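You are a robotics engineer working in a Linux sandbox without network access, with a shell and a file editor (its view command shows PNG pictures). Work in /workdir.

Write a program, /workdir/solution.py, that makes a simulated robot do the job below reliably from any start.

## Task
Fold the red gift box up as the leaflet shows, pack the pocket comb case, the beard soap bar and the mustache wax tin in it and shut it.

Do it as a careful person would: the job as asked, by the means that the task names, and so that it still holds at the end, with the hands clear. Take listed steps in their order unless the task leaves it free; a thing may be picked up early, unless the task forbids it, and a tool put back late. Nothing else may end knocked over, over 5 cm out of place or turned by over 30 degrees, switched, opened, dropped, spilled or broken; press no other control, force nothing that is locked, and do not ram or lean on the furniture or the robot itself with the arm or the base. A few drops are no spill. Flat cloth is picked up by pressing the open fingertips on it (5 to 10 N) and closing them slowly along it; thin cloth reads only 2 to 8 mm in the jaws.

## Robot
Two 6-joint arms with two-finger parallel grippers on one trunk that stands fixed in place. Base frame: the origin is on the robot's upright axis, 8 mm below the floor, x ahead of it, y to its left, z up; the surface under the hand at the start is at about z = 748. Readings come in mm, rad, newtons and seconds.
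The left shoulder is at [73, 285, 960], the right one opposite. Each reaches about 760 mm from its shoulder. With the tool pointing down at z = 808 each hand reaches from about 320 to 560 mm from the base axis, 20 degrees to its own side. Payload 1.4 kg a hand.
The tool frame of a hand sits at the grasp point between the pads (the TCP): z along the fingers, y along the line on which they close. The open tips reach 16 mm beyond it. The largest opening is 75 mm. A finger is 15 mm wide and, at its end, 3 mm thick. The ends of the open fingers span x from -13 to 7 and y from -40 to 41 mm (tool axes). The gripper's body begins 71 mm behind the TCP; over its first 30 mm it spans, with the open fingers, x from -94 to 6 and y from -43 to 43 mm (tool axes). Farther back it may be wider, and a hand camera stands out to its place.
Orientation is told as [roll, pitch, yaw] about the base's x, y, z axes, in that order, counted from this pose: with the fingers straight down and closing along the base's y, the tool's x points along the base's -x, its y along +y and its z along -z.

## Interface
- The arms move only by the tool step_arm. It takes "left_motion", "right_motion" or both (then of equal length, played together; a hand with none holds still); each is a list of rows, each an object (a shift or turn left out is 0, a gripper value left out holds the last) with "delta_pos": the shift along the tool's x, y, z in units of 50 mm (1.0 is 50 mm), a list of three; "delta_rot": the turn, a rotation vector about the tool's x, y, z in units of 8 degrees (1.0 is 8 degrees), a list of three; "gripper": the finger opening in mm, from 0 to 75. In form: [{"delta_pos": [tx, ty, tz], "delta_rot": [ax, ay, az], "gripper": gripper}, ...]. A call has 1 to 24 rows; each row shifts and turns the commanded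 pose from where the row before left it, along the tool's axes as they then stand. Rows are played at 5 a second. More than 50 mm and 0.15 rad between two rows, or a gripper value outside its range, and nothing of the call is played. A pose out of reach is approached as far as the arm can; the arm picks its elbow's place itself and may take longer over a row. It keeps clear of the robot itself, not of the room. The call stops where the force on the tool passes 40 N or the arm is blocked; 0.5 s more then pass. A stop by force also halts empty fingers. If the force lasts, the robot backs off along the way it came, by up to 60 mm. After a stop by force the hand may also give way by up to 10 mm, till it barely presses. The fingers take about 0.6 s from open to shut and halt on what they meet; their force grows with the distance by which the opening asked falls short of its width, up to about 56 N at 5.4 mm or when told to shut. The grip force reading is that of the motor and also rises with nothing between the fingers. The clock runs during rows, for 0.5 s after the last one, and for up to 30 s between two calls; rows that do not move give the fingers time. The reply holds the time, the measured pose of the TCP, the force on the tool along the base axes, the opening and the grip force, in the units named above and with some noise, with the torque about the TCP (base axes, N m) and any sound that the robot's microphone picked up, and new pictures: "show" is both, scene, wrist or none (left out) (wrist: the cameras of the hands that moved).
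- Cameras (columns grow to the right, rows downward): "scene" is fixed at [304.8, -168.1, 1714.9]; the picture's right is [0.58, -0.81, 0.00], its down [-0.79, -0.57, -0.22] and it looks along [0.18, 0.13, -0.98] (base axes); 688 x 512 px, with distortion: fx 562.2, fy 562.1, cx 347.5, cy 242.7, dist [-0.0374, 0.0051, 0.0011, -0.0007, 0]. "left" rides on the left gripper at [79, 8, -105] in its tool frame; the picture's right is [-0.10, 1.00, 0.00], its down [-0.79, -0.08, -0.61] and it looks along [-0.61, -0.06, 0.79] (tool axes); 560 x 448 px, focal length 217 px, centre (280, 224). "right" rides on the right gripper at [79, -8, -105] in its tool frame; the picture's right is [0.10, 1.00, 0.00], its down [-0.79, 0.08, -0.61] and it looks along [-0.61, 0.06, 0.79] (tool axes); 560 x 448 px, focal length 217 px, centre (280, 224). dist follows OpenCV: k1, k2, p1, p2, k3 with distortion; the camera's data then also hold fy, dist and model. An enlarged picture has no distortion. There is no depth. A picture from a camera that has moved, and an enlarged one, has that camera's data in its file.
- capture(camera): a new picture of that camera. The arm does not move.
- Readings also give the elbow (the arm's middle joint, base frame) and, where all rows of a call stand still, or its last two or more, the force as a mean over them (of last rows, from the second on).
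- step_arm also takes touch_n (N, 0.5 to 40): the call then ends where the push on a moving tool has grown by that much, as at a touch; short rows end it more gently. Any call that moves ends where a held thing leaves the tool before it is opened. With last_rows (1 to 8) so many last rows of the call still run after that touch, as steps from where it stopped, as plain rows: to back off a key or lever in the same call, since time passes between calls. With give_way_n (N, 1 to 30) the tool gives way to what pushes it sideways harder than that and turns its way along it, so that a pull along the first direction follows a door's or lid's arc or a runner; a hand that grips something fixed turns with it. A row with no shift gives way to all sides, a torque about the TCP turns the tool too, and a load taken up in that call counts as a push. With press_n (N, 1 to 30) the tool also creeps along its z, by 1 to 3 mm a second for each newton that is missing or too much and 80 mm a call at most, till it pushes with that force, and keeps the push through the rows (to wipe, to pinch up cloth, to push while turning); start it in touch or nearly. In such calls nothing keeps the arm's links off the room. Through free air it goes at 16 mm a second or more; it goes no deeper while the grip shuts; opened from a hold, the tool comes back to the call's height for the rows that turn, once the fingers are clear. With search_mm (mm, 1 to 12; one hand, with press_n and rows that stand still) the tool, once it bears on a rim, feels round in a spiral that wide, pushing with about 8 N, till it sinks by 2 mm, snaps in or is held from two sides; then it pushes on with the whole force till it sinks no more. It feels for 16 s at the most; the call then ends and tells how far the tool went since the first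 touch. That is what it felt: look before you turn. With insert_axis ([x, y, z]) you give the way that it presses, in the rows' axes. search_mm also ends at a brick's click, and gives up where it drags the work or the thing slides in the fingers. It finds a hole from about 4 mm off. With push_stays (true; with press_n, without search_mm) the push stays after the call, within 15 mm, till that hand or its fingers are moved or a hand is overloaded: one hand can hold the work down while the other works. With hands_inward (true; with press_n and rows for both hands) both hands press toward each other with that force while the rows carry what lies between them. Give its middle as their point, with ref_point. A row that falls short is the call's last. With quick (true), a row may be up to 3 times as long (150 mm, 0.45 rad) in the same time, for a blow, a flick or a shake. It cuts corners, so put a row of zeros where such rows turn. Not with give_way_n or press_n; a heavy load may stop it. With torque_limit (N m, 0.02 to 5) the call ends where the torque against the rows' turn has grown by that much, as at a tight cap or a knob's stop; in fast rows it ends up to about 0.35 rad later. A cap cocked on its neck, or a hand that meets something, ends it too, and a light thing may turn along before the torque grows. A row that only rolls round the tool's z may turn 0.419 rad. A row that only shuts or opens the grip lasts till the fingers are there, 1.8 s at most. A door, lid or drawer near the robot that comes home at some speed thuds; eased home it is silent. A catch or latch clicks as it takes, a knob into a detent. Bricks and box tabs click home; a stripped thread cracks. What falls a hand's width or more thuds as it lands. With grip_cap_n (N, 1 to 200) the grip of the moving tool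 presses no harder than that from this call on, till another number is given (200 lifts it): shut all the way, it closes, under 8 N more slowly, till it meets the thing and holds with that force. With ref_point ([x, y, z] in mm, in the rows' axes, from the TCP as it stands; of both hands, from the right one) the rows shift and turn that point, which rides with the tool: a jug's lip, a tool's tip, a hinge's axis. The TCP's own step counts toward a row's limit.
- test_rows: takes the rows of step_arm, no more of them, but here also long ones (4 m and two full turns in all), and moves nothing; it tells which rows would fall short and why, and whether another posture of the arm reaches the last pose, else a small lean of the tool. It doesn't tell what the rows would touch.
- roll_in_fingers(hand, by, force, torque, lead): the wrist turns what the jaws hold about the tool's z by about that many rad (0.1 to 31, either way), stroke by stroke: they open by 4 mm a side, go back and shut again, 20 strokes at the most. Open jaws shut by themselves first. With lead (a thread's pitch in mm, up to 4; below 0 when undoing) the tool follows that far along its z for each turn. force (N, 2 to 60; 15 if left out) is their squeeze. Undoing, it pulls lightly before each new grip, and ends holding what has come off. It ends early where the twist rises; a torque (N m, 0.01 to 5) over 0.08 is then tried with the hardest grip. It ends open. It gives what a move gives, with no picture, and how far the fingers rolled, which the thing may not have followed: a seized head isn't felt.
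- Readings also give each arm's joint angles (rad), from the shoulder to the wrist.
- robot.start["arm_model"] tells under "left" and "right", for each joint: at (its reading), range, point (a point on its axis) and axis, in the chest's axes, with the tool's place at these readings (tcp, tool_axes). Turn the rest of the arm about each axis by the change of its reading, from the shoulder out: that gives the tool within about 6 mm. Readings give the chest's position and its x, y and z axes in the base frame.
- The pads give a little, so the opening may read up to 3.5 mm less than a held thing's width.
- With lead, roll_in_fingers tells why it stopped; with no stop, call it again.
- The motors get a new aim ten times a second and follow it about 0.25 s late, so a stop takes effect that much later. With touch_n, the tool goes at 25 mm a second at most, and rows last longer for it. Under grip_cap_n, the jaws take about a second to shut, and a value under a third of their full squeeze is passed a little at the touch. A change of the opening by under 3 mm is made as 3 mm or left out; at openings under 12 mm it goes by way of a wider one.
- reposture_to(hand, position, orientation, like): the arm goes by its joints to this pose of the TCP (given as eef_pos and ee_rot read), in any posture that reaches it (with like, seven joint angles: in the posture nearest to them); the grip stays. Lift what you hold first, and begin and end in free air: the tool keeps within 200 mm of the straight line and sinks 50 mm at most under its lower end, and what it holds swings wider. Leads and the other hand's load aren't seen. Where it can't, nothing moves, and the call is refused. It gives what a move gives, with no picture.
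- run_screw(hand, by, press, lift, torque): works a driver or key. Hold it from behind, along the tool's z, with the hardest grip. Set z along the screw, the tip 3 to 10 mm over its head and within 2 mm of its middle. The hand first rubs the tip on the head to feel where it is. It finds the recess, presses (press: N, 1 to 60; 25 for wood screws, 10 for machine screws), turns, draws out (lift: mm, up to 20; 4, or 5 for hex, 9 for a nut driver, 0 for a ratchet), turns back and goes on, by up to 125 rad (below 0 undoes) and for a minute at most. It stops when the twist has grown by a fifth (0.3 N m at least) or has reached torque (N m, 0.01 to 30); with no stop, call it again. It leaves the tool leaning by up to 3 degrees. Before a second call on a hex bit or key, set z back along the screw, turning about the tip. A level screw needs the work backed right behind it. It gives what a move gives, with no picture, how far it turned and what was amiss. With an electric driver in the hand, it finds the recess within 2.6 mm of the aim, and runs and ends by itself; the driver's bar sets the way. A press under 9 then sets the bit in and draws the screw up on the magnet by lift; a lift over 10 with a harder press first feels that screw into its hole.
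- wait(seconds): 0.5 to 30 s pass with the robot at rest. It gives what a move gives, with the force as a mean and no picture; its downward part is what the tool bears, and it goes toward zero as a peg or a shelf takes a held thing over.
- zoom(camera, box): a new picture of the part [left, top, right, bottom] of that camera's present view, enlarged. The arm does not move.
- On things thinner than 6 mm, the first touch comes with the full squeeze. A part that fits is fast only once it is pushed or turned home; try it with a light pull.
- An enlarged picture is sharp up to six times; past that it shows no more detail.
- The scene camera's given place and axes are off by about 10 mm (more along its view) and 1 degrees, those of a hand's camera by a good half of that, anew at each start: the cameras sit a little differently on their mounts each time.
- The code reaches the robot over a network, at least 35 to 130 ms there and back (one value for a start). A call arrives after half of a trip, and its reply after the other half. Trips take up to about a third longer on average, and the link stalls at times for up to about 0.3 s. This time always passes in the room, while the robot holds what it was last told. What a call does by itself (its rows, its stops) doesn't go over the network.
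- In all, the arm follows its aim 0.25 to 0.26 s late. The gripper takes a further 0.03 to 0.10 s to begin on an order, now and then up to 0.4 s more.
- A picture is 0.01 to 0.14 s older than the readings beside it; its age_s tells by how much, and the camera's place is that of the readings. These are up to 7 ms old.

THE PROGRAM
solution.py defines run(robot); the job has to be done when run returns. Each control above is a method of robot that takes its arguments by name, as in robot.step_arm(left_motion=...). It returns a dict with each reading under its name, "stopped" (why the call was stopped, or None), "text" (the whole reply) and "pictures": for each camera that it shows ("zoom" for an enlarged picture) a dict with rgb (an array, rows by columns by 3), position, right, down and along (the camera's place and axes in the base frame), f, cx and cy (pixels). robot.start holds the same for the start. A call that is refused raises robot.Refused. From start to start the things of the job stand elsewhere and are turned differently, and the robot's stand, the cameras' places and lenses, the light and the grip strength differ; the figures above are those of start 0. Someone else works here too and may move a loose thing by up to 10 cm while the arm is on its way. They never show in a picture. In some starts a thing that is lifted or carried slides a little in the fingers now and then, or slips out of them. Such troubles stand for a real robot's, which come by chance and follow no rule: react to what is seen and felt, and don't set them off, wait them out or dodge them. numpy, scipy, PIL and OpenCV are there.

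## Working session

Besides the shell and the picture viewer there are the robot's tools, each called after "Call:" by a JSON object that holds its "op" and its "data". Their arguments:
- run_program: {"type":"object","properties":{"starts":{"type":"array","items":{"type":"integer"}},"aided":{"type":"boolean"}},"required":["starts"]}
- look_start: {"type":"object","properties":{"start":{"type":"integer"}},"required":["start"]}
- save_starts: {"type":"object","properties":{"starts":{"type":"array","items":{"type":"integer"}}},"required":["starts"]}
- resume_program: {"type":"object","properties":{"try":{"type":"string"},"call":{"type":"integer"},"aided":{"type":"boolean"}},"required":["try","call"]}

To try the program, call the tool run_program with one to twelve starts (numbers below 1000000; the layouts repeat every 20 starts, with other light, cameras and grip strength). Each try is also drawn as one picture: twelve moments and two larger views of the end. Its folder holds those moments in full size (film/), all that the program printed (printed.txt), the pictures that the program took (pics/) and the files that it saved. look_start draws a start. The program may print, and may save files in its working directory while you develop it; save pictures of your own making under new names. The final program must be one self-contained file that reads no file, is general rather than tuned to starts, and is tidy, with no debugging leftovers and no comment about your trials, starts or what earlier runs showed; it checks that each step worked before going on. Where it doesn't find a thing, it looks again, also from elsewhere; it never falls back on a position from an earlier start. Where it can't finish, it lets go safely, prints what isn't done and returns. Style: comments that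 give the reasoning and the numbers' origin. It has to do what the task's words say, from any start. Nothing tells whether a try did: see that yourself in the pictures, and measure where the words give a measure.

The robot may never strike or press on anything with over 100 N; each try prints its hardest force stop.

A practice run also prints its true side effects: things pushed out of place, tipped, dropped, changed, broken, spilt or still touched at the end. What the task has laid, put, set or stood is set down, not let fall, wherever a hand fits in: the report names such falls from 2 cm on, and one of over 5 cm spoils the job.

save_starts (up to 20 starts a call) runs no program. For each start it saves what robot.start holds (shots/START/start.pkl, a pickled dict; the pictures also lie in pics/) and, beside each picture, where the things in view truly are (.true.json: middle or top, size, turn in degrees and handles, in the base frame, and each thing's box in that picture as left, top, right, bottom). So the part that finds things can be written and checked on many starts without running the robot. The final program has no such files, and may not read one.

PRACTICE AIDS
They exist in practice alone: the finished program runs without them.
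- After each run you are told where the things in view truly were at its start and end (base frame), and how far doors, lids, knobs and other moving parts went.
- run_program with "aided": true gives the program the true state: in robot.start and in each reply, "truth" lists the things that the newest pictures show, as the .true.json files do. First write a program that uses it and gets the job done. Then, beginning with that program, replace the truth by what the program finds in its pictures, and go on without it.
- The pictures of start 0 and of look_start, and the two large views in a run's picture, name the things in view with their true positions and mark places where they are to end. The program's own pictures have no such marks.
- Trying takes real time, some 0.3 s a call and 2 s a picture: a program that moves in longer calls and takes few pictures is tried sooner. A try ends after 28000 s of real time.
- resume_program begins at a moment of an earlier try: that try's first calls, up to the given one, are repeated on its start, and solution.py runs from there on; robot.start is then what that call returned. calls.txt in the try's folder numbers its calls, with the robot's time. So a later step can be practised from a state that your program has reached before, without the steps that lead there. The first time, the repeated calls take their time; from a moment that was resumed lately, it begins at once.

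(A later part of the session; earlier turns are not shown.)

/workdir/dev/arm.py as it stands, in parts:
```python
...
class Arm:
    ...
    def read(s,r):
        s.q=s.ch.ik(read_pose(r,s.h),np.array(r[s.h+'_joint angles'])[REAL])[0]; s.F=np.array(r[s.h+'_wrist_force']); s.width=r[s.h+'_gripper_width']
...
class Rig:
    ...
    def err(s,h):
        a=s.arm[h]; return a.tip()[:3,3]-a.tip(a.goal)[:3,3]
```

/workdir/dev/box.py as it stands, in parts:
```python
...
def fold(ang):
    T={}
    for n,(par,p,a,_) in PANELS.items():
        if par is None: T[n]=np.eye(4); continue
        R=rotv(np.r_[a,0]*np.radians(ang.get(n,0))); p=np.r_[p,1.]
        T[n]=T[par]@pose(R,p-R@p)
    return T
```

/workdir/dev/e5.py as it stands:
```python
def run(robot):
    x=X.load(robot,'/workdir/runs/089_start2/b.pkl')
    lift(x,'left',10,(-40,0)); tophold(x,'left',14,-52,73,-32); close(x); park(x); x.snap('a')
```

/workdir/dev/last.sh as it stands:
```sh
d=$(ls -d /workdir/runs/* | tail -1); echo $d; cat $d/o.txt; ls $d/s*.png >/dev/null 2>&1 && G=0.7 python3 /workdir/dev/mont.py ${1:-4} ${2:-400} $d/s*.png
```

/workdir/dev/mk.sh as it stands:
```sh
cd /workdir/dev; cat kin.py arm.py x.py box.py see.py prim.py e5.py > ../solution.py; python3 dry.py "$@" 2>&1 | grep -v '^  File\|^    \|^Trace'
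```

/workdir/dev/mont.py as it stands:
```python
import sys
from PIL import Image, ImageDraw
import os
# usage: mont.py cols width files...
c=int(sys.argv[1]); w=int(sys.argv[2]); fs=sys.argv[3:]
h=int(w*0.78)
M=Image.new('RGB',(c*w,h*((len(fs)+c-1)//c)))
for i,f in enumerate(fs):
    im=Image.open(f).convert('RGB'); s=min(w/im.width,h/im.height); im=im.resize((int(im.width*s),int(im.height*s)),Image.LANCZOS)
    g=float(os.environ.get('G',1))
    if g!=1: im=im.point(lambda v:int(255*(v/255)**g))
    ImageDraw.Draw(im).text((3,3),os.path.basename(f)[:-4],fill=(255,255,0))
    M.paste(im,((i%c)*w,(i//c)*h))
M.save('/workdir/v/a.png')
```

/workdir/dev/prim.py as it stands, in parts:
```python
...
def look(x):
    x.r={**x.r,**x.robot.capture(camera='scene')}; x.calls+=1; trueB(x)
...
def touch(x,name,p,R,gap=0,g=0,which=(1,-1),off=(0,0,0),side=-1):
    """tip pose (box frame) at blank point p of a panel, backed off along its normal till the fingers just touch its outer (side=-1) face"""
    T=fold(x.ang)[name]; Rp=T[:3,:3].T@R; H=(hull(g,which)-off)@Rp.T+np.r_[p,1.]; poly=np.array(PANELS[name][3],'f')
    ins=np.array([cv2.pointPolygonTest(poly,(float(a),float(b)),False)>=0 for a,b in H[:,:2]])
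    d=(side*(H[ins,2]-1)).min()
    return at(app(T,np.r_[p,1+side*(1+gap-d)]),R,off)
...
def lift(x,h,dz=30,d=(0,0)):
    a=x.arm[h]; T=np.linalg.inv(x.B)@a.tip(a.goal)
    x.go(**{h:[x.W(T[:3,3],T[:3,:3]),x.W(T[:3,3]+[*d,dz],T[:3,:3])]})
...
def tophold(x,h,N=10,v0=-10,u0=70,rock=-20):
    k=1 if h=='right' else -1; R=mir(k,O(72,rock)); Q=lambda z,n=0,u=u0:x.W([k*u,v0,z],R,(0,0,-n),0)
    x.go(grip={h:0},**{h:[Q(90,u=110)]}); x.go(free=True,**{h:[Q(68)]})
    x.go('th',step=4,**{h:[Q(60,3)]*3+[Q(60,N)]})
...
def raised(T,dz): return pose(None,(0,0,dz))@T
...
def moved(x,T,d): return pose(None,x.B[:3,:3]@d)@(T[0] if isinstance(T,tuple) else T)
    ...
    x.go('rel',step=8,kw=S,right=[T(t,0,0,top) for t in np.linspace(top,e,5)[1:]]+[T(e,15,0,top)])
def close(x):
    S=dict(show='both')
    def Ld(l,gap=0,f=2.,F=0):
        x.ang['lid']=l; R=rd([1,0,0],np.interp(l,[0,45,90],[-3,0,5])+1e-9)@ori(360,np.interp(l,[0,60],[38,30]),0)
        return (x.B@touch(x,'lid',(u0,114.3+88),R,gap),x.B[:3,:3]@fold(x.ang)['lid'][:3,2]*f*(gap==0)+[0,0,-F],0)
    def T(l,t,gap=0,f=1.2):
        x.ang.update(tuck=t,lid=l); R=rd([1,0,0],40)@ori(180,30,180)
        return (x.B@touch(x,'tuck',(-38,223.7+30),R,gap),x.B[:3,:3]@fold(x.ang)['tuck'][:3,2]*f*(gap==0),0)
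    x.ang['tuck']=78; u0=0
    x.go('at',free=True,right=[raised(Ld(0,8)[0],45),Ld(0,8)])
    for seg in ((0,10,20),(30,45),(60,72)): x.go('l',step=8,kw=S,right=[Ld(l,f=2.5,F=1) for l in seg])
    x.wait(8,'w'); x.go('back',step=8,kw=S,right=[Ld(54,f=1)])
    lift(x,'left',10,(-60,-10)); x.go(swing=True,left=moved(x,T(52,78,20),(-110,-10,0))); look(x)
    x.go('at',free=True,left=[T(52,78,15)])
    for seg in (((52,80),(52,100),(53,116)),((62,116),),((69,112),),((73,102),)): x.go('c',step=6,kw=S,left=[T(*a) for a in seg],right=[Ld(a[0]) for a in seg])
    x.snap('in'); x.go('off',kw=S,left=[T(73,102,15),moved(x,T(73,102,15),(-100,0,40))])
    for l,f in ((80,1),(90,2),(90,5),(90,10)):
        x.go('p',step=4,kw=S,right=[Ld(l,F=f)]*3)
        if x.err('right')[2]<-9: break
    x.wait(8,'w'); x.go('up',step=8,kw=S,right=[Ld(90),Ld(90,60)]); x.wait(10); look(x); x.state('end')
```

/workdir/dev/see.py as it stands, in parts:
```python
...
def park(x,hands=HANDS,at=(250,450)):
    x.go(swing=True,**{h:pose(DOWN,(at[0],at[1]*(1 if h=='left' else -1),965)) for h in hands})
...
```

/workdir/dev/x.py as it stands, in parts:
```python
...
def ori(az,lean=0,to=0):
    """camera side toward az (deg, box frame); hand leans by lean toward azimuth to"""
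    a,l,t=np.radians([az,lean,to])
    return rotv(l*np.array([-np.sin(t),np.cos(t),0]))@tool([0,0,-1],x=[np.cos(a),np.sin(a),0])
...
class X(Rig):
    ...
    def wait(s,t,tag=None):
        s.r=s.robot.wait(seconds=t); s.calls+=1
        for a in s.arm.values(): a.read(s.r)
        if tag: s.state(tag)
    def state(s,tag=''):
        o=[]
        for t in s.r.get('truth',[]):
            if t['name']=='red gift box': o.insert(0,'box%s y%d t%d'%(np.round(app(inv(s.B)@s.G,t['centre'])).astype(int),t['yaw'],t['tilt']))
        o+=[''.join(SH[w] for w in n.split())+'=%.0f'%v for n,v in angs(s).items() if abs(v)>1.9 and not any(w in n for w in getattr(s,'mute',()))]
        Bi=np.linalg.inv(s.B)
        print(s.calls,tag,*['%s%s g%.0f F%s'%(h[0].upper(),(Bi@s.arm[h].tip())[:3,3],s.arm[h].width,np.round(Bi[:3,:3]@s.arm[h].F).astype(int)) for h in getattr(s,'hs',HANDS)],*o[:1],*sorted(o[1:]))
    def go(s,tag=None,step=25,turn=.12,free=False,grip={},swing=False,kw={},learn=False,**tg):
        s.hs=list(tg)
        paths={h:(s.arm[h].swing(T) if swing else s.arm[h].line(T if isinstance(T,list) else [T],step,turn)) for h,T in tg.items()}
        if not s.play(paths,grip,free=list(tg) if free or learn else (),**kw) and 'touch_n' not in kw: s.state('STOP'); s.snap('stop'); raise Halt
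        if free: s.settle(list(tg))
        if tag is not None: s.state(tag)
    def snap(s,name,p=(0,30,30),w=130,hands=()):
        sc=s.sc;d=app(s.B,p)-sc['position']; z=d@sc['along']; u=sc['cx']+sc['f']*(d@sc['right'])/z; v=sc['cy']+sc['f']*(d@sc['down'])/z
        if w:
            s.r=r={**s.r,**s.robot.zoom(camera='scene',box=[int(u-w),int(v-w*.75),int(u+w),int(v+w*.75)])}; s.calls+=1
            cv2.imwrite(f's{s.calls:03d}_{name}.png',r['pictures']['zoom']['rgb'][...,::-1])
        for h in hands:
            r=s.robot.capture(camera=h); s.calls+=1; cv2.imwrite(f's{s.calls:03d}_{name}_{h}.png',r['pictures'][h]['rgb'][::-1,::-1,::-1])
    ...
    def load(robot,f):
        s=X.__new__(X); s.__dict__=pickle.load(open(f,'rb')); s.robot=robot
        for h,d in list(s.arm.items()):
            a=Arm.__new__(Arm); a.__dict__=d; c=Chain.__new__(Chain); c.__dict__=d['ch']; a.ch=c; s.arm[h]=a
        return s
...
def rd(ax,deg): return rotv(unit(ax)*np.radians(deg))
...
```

Call:
{"op": "resume_program", "data": {"try": "089_start2", "call": 542, "aided": true}}

```text
start 2: the program crashed; ended at 969 s after 2 calls; force stops 0; side effects: none; picture: runs/090_start2/film.png
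truly, at the start (base frame, mm): red gift box middle [294.0, -11.0, 740.0], turned -96.0 degrees; pocket comb case middle [451.0, -274.0, 747.0], turned 103.0 degrees; red gift box inside top [298.0, -12.0, 741.0], turned -96.0 degrees; beard soap bar middle [376.0, -442.0, 749.0], turned -41.0 degrees; mustache wax tin middle [416.0, 338.0, 748.0], turned 178.0 degrees; red gift box front wall middle [210.0, -2.0, 740.0], turned to 0.0 degrees (shut 90.0, open 0.0); red gift box left outer wall middle [306.0, 106.0, 740.0], turned to -0.0 degrees (shut 90.0, open 0.0); red gift box left front ear middle [223.0, 107.0, 740.0], turned to -0.0 degrees (shut 90.0, open 0.0); red gift box left wall top middle [310.0, 137.0, 740.0], turned to 0.0 degrees (shut 90.0, open 0.0); red gift box right wall top middle [279.0, -159.0, 740.0], turned to 0.0 degrees (shut 90.0, open 0.0); red gift box right inner wall middle [276.0, -190.0, 740.0], turned to 0.0 degrees (shut 90.0, open 0.0); red gift box back wall middle [379.0, -20.0, 740.0], turned to -0.0 degrees (shut 90.0, open 0.0); red gift box right outer wall middle [282.0, -128.0, 740.0], turned to -0.0 degrees (shut 90.0, open 0.0); red gift box left back ear middle [389.0, 90.0, 740.0], turned to 0.0 degrees (shut 90.0, open 0.0); red gift box left inner wall middle [313.0, 167.0, 740.0], turned to 0.0 degrees (shut 90.0, open 0.0); red gift box right back ear middle [366.0, -130.0, 740.0], turned to 0.0 degrees (shut 90.0, open 0.0)
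truly, at the end (base frame, mm): red gift box middle [388.0, 4.0, 740.0], turned -94.0 degrees; pocket comb case middle [356.0, -10.0, 749.0], turned -98.0 degrees; red gift box inside top [392.0, 4.0, 741.0], turned -94.0 degrees; beard soap bar middle [408.0, -34.0, 751.0], turned 86.0 degrees; mustache wax tin middle [405.0, 44.0, 750.0], turned 176.0 degrees; red gift box tuck flap middle [415.0, 2.0, 913.0], turned to 76.8 degrees (shut 90.0, open 0.0); red gift box left front ear middle [363.0, 93.0, 768.0], turned to 89.5 degrees (shut 90.0, open 0.0); red gift box left wall top middle [395.0, 90.0, 798.0], turned to 96.4 degrees (shut 90.0, open 0.0); red gift box left outer wall middle [395.0, 93.0, 770.0], turned to 89.6 degrees (shut 90.0, open 0.0); red gift box left inner wall middle [394.0, 88.0, 769.0], turned to 84.0 degrees (shut 90.0, open 0.0); red gift box lid middle [442.0, 0.0, 853.0], turned to 1.6 degrees (shut 90.0, open 0.0); red gift box left lid wing middle [426.0, 83.0, 854.0], turned to 87.8 degrees (shut 90.0, open 0.0); red gift box right lid wing middle [414.0, -78.0, 854.0], turned to 90.3 degrees (shut 90.0, open 0.0); red gift box front wall middle [332.0, 8.0, 769.0], turned to 89.5 degrees (shut 90.0, open 0.0); red gift box right wall top middle [382.0, -82.0, 798.0], turned to 91.2 degrees (shut 90.0, open 0.0); red gift box back wall middle [444.0, 0.0, 770.0], turned to 90.3 degrees (shut 90.0, open 0.0)
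truly, parts that move: red gift box front wall turns from 90 (shut) to 0 (open) degrees: 0 at the start, 0 to 89.5 on the way, 89.5 at the end; red gift box left outer wall turns from 90 (shut) to 0 (open) degrees: -0 at the start, -0 to 89.9 on the way, 89.6 at the end; red gift box left front ear turns from 90 (shut) to 0 (open) degrees: -0 at the start, -0 to 89.5 on the way, 89.5 at the end; red gift box left wall top turns from 90 (shut) to 0 (open) degrees: 0 at the start, 0 to 96.4 on the way, 96.4 at the end; red gift box right wall top turns from 90 (shut) to 0 (open) degrees: 0 at the start, 0 to 91.2 on the way, 91.2 at the end; red gift box right inner wall turns from 90 (shut) to 0 (open) degrees: 0 at the start, 0 to 88.1 on the way, 88.1 at the end; red gift box back wall turns from 90 (shut) to 0 (open) degrees: -0 at the start, -0 to 90.3 on the way, 90.3 at the end; red gift box right outer wall turns from 90 (shut) to 0 (open) degrees: -0 at the start, -0 to 89.5 on the way, 89.5 at the end
Traceback (most recent call last):
  File "solution.py", line 684, in run
    lift(x,'left',10,(-40,0)); tophold(x,'left',14,-52,73,-32); close(x); park(x); x.snap('a')
                               ~~~~~~~^^^^^^^^^^^^^^^^^^^^^^^^
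  File "solution.py", line 557, in tophold
    x.go(grip={h:0},**{h:[Q(90,u=110)]}); x.go(free=True,**{h:[Q(68)]})
                                          ~~~~^^^^^^^^^^^^^^^^^^^^^^^^^
  File "solution.py", line 188, in go
    paths={h:(s.arm[h].swing(T) if swing else s.arm[h].line(T if isinstance(T,list) else [T],step,turn)) for h,T in tg.items()}
                                              ~~~~~~~~~~~~~^^^^^^^^^^^^^^^^^^^^^^^^^^^^^^^^^^^^^^^^^^^^
  File "solution.py", line 101, in line
    t=(i+1)/n; q=s.solve(between(A,B,t),q); out.append((q,FA+t*(FB-FA),gA+t*(gB-gA)))
                 ~~~~~~~^^^^^^^^^^^^^^^^^^
  File "solution.py", line 92, in solve
    if e>1: raise Unreachable(f'{s.h} {e:.1f} {np.round(qt,2)} {np.round(T[:3,3])}')
            ^^^^^^^^^^^^^^^^^^^^^^^^^^^^^^^^^^^^^^^^^^^^^^^^^^^^^^^^^^^^^^^^^^^^^^^^
<run_path>.Unreachable: left 3.7 [ 0.2  0.8  2.8 -1.5  0.8  1.1] [343.  96. 818.]
```

```bash
cd /workdir && sh dev/last.sh 3 500
```

```text
/workdir/runs/090_start2cat: /workdir/runs/090_start2/o.txt: No such file or directory
```

View /workdir/v/a.png

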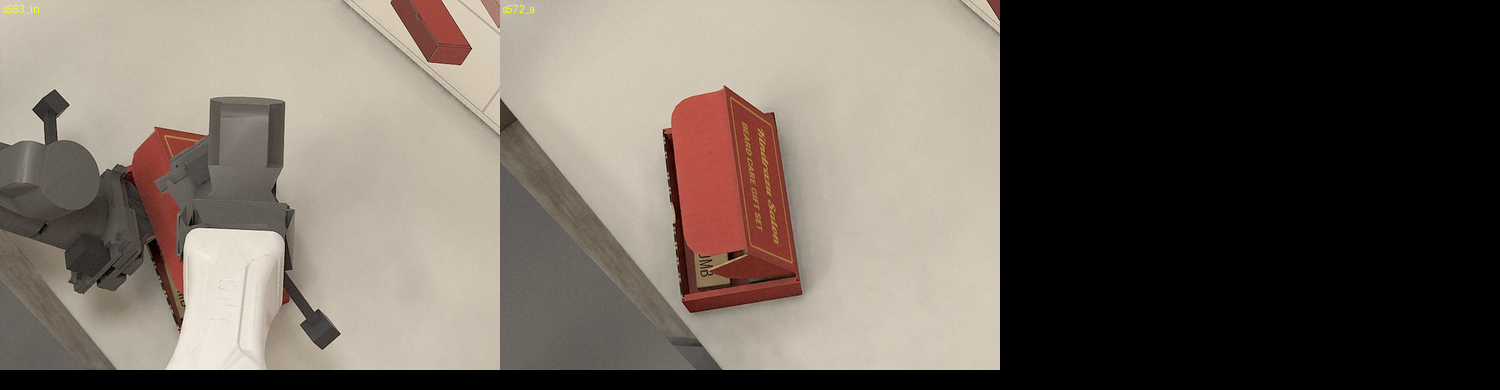

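```bash
cd /workdir/dev; sed -i 's/14,-52,73,-32/14,-53,73,-18/' e5.py; A=1 sh mk.sh | cut -c1-70 | grep -v '^p '
```

```text
th rows 8 joint (23, 'l4') gap (158.3, 4, 0) body 31 low 44 tip 99 l0:
at rows 6 joint (37, 'r4') gap (159.7, 4, 0) body 31 low 44 tip 143 l0
l rows 7 joint (48, 'r4') gap (131.3, 4, 0) body 31 low 44 tip 99 l0:f
l rows 5 joint (54, 'r4') gap (103.3, 4, 0) body 31 low 44 tip 99 l0:f
l rows 6 joint (60, 'r4') gap (76.9, 4, 0) body 31 low 44 tip 99 l0:fr
back rows 4 joint (62, 'r4') gap (88.7, 4, 0) body 31 low 44 tip 99 l0
at rows 5 joint (15, 'l3') gap (41.7, 8, 8) body 85 low 144 tip 118 r0
c rows 7 joint (28, 'l3') gap (31.0, 8, 8) body 85 low 118 tip 92 l0:t
c rows 3 joint (27, 'l3') gap (27.0, 8, 8) body 73 low 102 tip 76 l0:t
c rows 3 joint (26, 'l3') gap (25.4, 8, 8) body 62 low 90 tip 64 l4:fr
c rows 2 joint (25, 'l3') gap (27.8, 8, 8) body 54 low 83 tip 57 l4:fr
off rows 6 joint (11, 'l3') gap (41.8, 8, 8) body 54 low 101 tip 75 r0
up rows 12 joint (59, 'r3') gap (68.9, 2, 8) body 71 low 110 tip 98
end rows 12 joint (59, 'r3') gap (68.9, 2, 8) body 71 low 110 tip 98
```

Call:
{"op": "resume_program", "data": {"try": "089_start2", "call": 542, "aided": true}}

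```text
start 2: the program ran to its end; ended at 1049 s after 42 calls; force stops 0; side effects: none; picture: runs/091_start2/film.png
truly, at the start (base frame, mm): red gift box middle [294.0, -11.0, 740.0], turned -96.0 degrees; pocket comb case middle [451.0, -274.0, 747.0], turned 103.0 degrees; red gift box inside top [298.0, -12.0, 741.0], turned -96.0 degrees; beard soap bar middle [376.0, -442.0, 749.0], turned -41.0 degrees; mustache wax tin middle [416.0, 338.0, 748.0], turned 178.0 degrees; red gift box front wall middle [210.0, -2.0, 740.0], turned to 0.0 degrees (shut 90.0, open 0.0); red gift box left outer wall middle [306.0, 106.0, 740.0], turned to -0.0 degrees (shut 90.0, open 0.0); red gift box left front ear middle [223.0, 107.0, 740.0], turned to -0.0 degrees (shut 90.0, open 0.0); red gift box left wall top middle [310.0, 137.0, 740.0], turned to 0.0 degrees (shut 90.0, open 0.0); red gift box right wall top middle [279.0, -159.0, 740.0], turned to 0.0 degrees (shut 90.0, open 0.0); red gift box right inner wall middle [276.0, -190.0, 740.0], turned to 0.0 degrees (shut 90.0, open 0.0); red gift box back wall middle [379.0, -20.0, 740.0], turned to -0.0 degrees (shut 90.0, open 0.0); red gift box right outer wall middle [282.0, -128.0, 740.0], turned to -0.0 degrees (shut 90.0, open 0.0); red gift box left back ear middle [389.0, 90.0, 740.0], turned to 0.0 degrees (shut 90.0, open 0.0); red gift box left inner wall middle [313.0, 167.0, 740.0], turned to 0.0 degrees (shut 90.0, open 0.0); red gift box right back ear middle [366.0, -130.0, 740.0], turned to 0.0 degrees (shut 90.0, open 0.0)
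truly, at the end (base frame, mm): red gift box middle [401.0, -2.0, 740.0], turned -102.0 degrees; pocket comb case middle [367.0, -11.0, 749.0], turned -106.0 degrees; beard soap bar middle [414.0, -42.0, 751.0], turned 78.0 degrees; red gift box right lid wing middle [379.0, -79.0, 811.0], turned to 90.3 degrees (shut 90.0, open 0.0); red gift box right wall top middle [382.0, -86.0, 798.0], turned to 91.2 degrees (shut 90.0, open 0.0); red gift box right outer wall middle [382.0, -88.0, 770.0], turned to 89.6 degrees (shut 90.0, open 0.0); red gift box left lid wing middle [414.0, 78.0, 811.0], turned to 87.9 degrees (shut 90.0, open 0.0); red gift box left wall top middle [419.0, 82.0, 798.0], turned to 96.3 degrees (shut 90.0, open 0.0)
truly, parts that move: red gift box front wall turns from 90 (shut) to 0 (open) degrees: 0 at the start, 0 to 91.4 on the way, 90.8 at the end; red gift box left outer wall turns from 90 (shut) to 0 (open) degrees: -0 at the start, -0 to 89.6 on the way, 89.6 at the end; red gift box left front ear turns from 90 (shut) to 0 (open) degrees: -0 at the start, -0 to 89.5 on the way, 89.5 at the end; red gift box left wall top turns from 90 (shut) to 0 (open) degrees: 0 at the start, 0 to 96.4 on the way, 96.3 at the end; red gift box right wall top turns from 90 (shut) to 0 (open) degrees: 0 at the start, 0 to 91.2 on the way, 91.2 at the end; red gift box right inner wall turns from 90 (shut) to 0 (open) degrees: 0 at the start, 0 to 88.1 on the way, 88.1 at the end; red gift box back wall turns from 90 (shut) to 0 (open) degrees: -0 at the start, -0 to 91.4 on the way, 91.3 at the end; red gift box right outer wall turns from 90 (shut) to 0 (open) degrees: -0 at the start, -0 to 89.6 on the way, 89.6 at the end
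```

```bash
cd /workdir && sh dev/last.sh 3 500
```

```text
/workdir/runs/091_start2
550 th L[-74.4 -60.4  56. ] g0 F[ 0 -1 14] box[-3 -2  1] y-94 t0 Llg=88 Rlg=90 tk=77
554 at R[  0.5  74.5 147.2] g0 F[ 2 -3  0] box[-3 -2  1] y-94 t0 Llg=88 Rlg=90 tk=77
555 l R[  5.7  22.4 135. ] g0 F[0 3 0] box[-2 -3  2] y-94 t0 Llg=88 Rlg=90 l=22 tk=77
556 l R[  5.1 -13.3 118.5] g0 F[-2  3  0] box[-2 -3  1] y-95 t0 Llg=88 Rlg=90 l=49 tk=77
557 l R[  4.9 -31.   87.6] g0 F[0 1 1] box[-2 -3  1] y-95 t0 Llg=88 Rlg=90 l=72 tk=65
558 w R[  4.9 -31.   87.5] g0 F[-1  2  1] box[-2 -3  1] y-95 t0 Llg=88 Rlg=90 l=72 tk=65
559 back R[  2.2 -19.3 112.2] g0 F[ 0 -1  0] box[-2 -3  1] y-95 t0 Llg=88 Rlg=90 l=55 tk=65
568 at L[-35.9 -66.3 123.5] g0 F[2 0 0] box[0 0 1] y-95 t0 Llg=88 Rlg=90 l=55 tk=65
569 c L[-41.8 -40.7  94.8] g0 F[ 0 -1  0] R[  6.2 -19.3 109.9] g0 F[-1  0  0] box[ 4 12  1] y-102 t0 Llg=88 Rlg=90 l=61 tk=83
570 c L[-41.5 -41.7  82.2] g0 F[-1  0  2] R[  5.4 -26.6 100.1] g0 F[0 2 0] box[ 5 13  1] y-102 t0 Llg=88 Rlg=90 l=68 tk=84
571 c L[-38.9 -45.4  71.8] g0 F[-1 -1  2] R[  4.7 -31.   91.7] g0 F[-2  2  0] box[ 5 13  1] y-102 t0 Llg=88 Rlg=90 l=73 tk=78
572 c L[-38.1 -51.6  64.4] g0 F[0 1 1] R[  5.5 -33.1  85.7] g0 F[1 1 0] tk=76 Llg=88 Rlg=90 l=76
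574 off L[-135.7  -71.   105.3] g0 F[ 1  1 -1] tk=76 Llg=88 Rlg=90 l=76
575 p R[  6.  -36.1  72.6] g0 F[0 1 1] tk=76 Llg=88 Rlg=90 l=84
576 p R[  6.3 -36.7  64.3] g0 F[ 2  0 10] tk=50 Llg=88 Rlg=90 l=88
577 p R[  6.4 -37.4  63.9] g0 F[ 2 -1 13] tk=47 Llg=88 Rlg=90 l=88
578 p R[  6.7 -38.5  62.4] g0 F[ 1  0 13] tk=44 Llg=88 Rlg=90 l=88
579 w R[  6.7 -38.5  62.4] g0 F[ 0 -1 14] tk=44 Llg=88 Rlg=90 l=88
580 up R[  1.1 -33.5 124. ] g0 F[1 0 0] box[ 5 13  1] y-102 t0 Llg=88 Rlg=90 l=56 tk=62
582 end R[  2.2 -46.6 123.9] g0 F[0 0 0] box[0 0 1] y-102 t0 Llg=88 Rlg=90 l=56 tk=62
```

View /workdir/v/a.png

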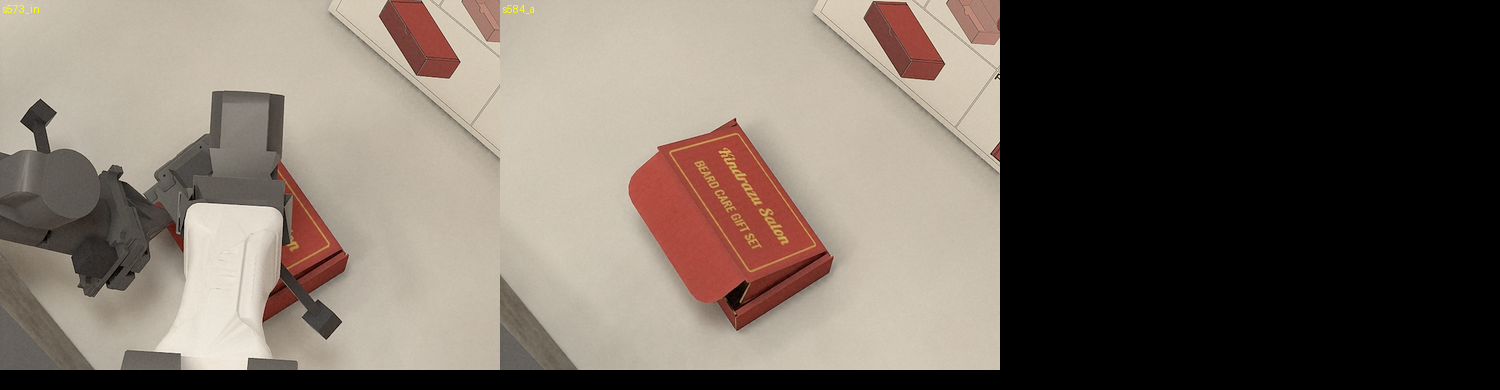

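```bash
cd /workdir/dev; python3 - <<'E'
s=open('prim.py').read()
s=s[:s.index('def close(')]
s+='''def close(x):
    S=dict(show='both')
    def Ld(l,gap=0,F=(0,0),s=55):
        x.ang['lid']=l; R=rd([1,0,0],np.interp(l,[0,45,90],[-6,0,5])+1e-9)@ori(360,np.interp(l,[0,60],[45,30]),0)
        return (x.B@touch(x,'lid',(-5,114.3+s),R,gap),x.B[:3,:3]@[0,-F[0],-F[1]],0)
    def T(l,t,gap=0,f=1.):
        x.ang.update(tuck=t,lid=l); R=rd([1,0,0],40)@ori(180,30,180)
        return (x.B@touch(x,'tuck',(-15,223.7+32),R,gap),x.B[:3,:3]@fold(x.ang)['tuck'][:3,2]*f*(gap==0),0)
    x.ang['tuck']=78
    x.go('at',free=True,right=[raised(Ld(0,8,s=88)[0],45),Ld(0,8,s=88)])
    x.go('l',step=8,kw=S,right=[Ld(l,0,(2,1),88) for l in (0,15,30,42,50)]); x.wait(3)
    x.go('re',step=10,kw=S,right=[Ld(35,s=88),Ld(25,8,s=88),Ld(25,8)])
    x.go('l',step=6,kw=S,right=[Ld(25),Ld(40,0,(2,2)),Ld(53,0,(1,3.5))])
    lift(x,'left',10,(-60,-10)); x.go(swing=True,left=moved(x,T(53,78,20),(-110,-10,0))); look(x); x.state('look')
    x.go('at',free=True,left=[T(53,78,15)])
    for seg in (((53,80),(53,100),(53,116)),((62,116),),((69,112),),((73,102),)): x.go('c',step=6,kw=S,left=[T(*a) for a in seg],right=[Ld(a[0],0,(1,3)) for a in seg])
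    x.snap('in'); x.go('off',kw=S,left=[T(73,102,15),moved(x,T(73,102,15),(-100,0,40))],right=[Ld(73,0,(0,3))])
    for l,f in ((80,3),(90,4),(90,8),(90,14)):
        x.go('p',step=4,kw=S,right=[Ld(l,0,(0,f))]*3)
        if x.err('right')[2]<-9: break
    x.wait(8,'w'); x.go('up',step=8,kw=S,right=[Ld(90),Ld(90,60)]); x.wait(10); x.state('end')
'''
open('prim.py','w').write(s)
E
cat > e5.py <<'E'
def run(robot):
    x=X.load(robot,'/workdir/runs/089_start2/b.pkl')
    lift(x,'left',15); look(x); tophold(x,'left',14,-46,73,-18); close(x); park(x); x.snap('a'); x.state()
E
A=1 sh mk.sh | cut -c1-70 | grep -v '^p '
```

```text
th rows 8 joint (25, 'l4') gap (156.3, 4, 0) body 38 low 44 tip 99 l0:
at rows 7 joint (42, 'r4') gap (153.3, 4, 0) body 38 low 44 tip 142 l0
l rows 13 joint (48, 'r5') gap (92.1, 4, 0) body 38 low 44 tip 99 l0:f
re rows 10 joint (55, 'r4') gap (109.1, 4, 0) body 38 low 44 tip 110 l
l rows 8 joint (56, 'r5') gap (89.8, 4, 0) body 38 low 44 tip 99 l0:fr
   HIT (2.3, '0:left outer', 'l', 5, 8) ['run:685', 'close:675', 'lift
look rows 26 joint (14, 'l3') gap (83.1, 2, 8) body 29 low 47 tip 47 r
at rows 5 joint (16, 'l3') gap (59.7, 8, 8) body 80 low 140 tip 114 r0
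c rows 7 joint (32, 'l3') gap (44.6, 8, 8) body 80 low 116 tip 90 l0:t
c rows 3 joint (31, 'l3') gap (44.0, 8, 8) body 71 low 100 tip 74 l0:t
c rows 3 joint (30, 'l3') gap (45.2, 8, 8) body 60 low 88 tip 62 l4:fr
c rows 2 joint (29, 'l3') gap (49.2, 8, 8) body 52 low 81 tip 55 l4:fr
off rows 6 joint (14, 'l3') gap (63.3, 8, 8) body 52 low 99 tip 73 r0:
up rows 13 joint (62, 'r4') gap (73.3, 2, 8) body 69 low 110 tip 68
end rows 13 joint (62, 'r4') gap (73.3, 2, 8) body 69 low 110 tip 68
 rows 19 joint (11, 'l4') gap (164.7, 8, 8) body 106 low 132 tip 98
```

Call:
{"op": "resume_program", "data": {"try": "089_start2", "call": 542, "aided": true}}

```text
start 2: the program ran to its end; ended at 1046 s after 42 calls; force stops 0; side effects: none; picture: runs/092_start2/film.png
truly, at the start (base frame, mm): red gift box middle [294.0, -11.0, 740.0], turned -96.0 degrees; pocket comb case middle [451.0, -274.0, 747.0], turned 103.0 degrees; red gift box inside top [298.0, -12.0, 741.0], turned -96.0 degrees; beard soap bar middle [376.0, -442.0, 749.0], turned -41.0 degrees; mustache wax tin middle [416.0, 338.0, 748.0], turned 178.0 degrees; red gift box front wall middle [210.0, -2.0, 740.0], turned to 0.0 degrees (shut 90.0, open 0.0); red gift box left outer wall middle [306.0, 106.0, 740.0], turned to -0.0 degrees (shut 90.0, open 0.0); red gift box left front ear middle [223.0, 107.0, 740.0], turned to -0.0 degrees (shut 90.0, open 0.0); red gift box left wall top middle [310.0, 137.0, 740.0], turned to 0.0 degrees (shut 90.0, open 0.0); red gift box right wall top middle [279.0, -159.0, 740.0], turned to 0.0 degrees (shut 90.0, open 0.0); red gift box right inner wall middle [276.0, -190.0, 740.0], turned to 0.0 degrees (shut 90.0, open 0.0); red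 gift box back wall middle [379.0, -20.0, 740.0], turned to -0.0 degrees (shut 90.0, open 0.0); red gift box right outer wall middle [282.0, -128.0, 740.0], turned to -0.0 degrees (shut 90.0, open 0.0); red gift box left back ear middle [389.0, 90.0, 740.0], turned to 0.0 degrees (shut 90.0, open 0.0); red gift box left inner wall middle [313.0, 167.0, 740.0], turned to 0.0 degrees (shut 90.0, open 0.0); red gift box right back ear middle [366.0, -130.0, 740.0], turned to 0.0 degrees (shut 90.0, open 0.0)
truly, at the end (base frame, mm): red gift box middle [402.0, -1.0, 740.0], turned -97.0 degrees; pocket comb case middle [370.0, -13.0, 749.0], turned -101.0 degrees; beard soap bar middle [420.0, -40.0, 751.0], turned 84.0 degrees; mustache wax tin middle [421.0, 39.0, 750.0], turned 174.0 degrees; red gift box right lid wing middle [389.0, -80.0, 811.0], turned to 90.3 degrees (shut 90.0, open 0.0); red gift box right wall top middle [392.0, -86.0, 798.0], turned to 91.2 degrees (shut 90.0, open 0.0); red gift box left lid wing middle [407.0, 80.0, 811.0], turned to 87.9 degrees (shut 90.0, open 0.0); red gift box left wall top middle [412.0, 85.0, 798.0], turned to 96.3 degrees (shut 90.0, open 0.0); red gift box right outer wall middle [392.0, -89.0, 770.0], turned to 89.6 degrees (shut 90.0, open 0.0); red gift box left outer wall middle [413.0, 87.0, 770.0], turned to 89.6 degrees (shut 90.0, open 0.0)
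truly, parts that move: red gift box front wall turns from 90 (shut) to 0 (open) degrees: 0 at the start, 0 to 91.4 on the way, 90.8 at the end; red gift box left outer wall turns from 90 (shut) to 0 (open) degrees: -0 at the start, -0 to 89.6 on the way, 89.6 at the end; red gift box left front ear turns from 90 (shut) to 0 (open) degrees: -0 at the start, -0 to 89.5 on the way, 89.5 at the end; red gift box left wall top turns from 90 (shut) to 0 (open) degrees: 0 at the start, 0 to 96.4 on the way, 96.3 at the end; red gift box right wall top turns from 90 (shut) to 0 (open) degrees: 0 at the start, 0 to 91.2 on the way, 91.2 at the end; red gift box right inner wall turns from 90 (shut) to 0 (open) degrees: 0 at the start, 0 to 88.1 on the way, 88.1 at the end; red gift box back wall turns from 90 (shut) to 0 (open) degrees: -0 at the start, -0 to 91.4 on the way, 91.2 at the end; red gift box right outer wall turns from 90 (shut) to 0 (open) degrees: -0 at the start, -0 to 89.6 on the way, 89.6 at the end
```

```bash
cd /workdir && sh dev/last.sh 3 500
```

```text
/workdir/runs/092_start2
551 th L[-72.8 -55.5  57.3] g0 F[ 0 -2 16] box[0 0 1] y-92 t0 Llg=88 Rlg=90 tk=77
556 at R[ -3.1  75.5 147.6] g0 F[ 0 -1  0] box[0 0 1] y-92 t0 Llg=88 Rlg=90 tk=77
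557 l R[ -4.7 -18.2 118.8] g0 F[-1  1  2] box[0 0 1] y-92 t0 Llg=88 Rlg=90 l=52 tk=77
559 re R[ -5.9  41.4 114.1] g0 F[ 0 -1  0] box[0 0 1] y-92 t0 Llg=88 Rlg=90 l=29 tk=77
560 l R[ 2.   9.6 90. ] g0 F[-2  3  1] box[0 0 1] y-92 t0 Llg=88 Rlg=90 l=59 tk=77
564 look L[-124.4  -79.5  122.2] g0 F[0 2 0] box[0 0 1] y-92 t0 Llg=88 Rlg=90 l=59 tk=77
569 at L[-13.5 -69.4 119.7] g0 F[ 0  0 -1] box[0 0 1] y-92 t0 Llg=88 Rlg=90 l=59 tk=77
570 c L[-19.3 -44.5  90.8] g0 F[-1 -2  0] R[ 1.6  8.8 89.2] g0 F[0 1 0] box[ 2 10  1] y-96 t0 Llg=88 Rlg=90 l=65 tk=90
571 c L[-17.6 -45.   77.4] g0 F[-1 -1  2] R[ 1.2  3.6 83.1] g0 F[0 2 0] box[ 2 11  1] y-97 t0 Llg=88 Rlg=90 l=71 tk=92
572 c L[-15.1 -48.8  67.2] g0 F[-1 -1  2] R[ 1.3 -1.8 76.4] g0 F[-1  3  0] box[ 2 11  1] y-97 t0 Llg=88 Rlg=90 l=78 tk=83
573 c L[-16.2 -53.   61.6] g0 F[0 1 1] R[ 1.4 -3.1 73.2] g0 F[0 2 0] box[ 2 11  1] y-97 t0 Llg=88 Rlg=90 l=81 tk=76
575 off L[-111.4  -72.   104.8] g0 F[ 1  1 -1] R[ 1.9 -2.7 73.2] g0 F[0 0 1] l=81 Llg=88 Rlg=90 tk=76
576 p R[ 1.6 -3.2 68.1] g0 F[0 1 1] l=85 Llg=88 Rlg=90 tk=74
577 p R[ 1.3 -3.8 64. ] g0 F[ 1 -1  8] l=87 Llg=88 Rlg=90 tk=58
578 p R[ 1.6 -4.7 63.2] g0 F[2 0 9] l=87 Llg=88 Rlg=90 tk=55
579 p R[ 2.4 -6.5 60.9] g0 F[ 2 -1 15] l=88 Llg=88 Rlg=90 tk=50
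580 w R[ 2.4 -6.5 60.9] g0 F[ 1 -1 16] l=88 Llg=88 Rlg=90 tk=48
581 up R[ -2.3  -0.3 123.7] g0 F[ 0  0 -2] l=56 Llg=88 Rlg=90 tk=62
582 end R[ -2.3  -0.3 123.7] g0 F[0 0 0] l=56 Llg=88 Rlg=90 tk=62
584  L[-436.7 -161.5  224.8] g0 F[ 1 -1 -1] R[ 452.2 -121.1  226.7] g0 F[1 2 0] box[ 2 11  1] y-97 t0 Llg=88 Rlg=90
```

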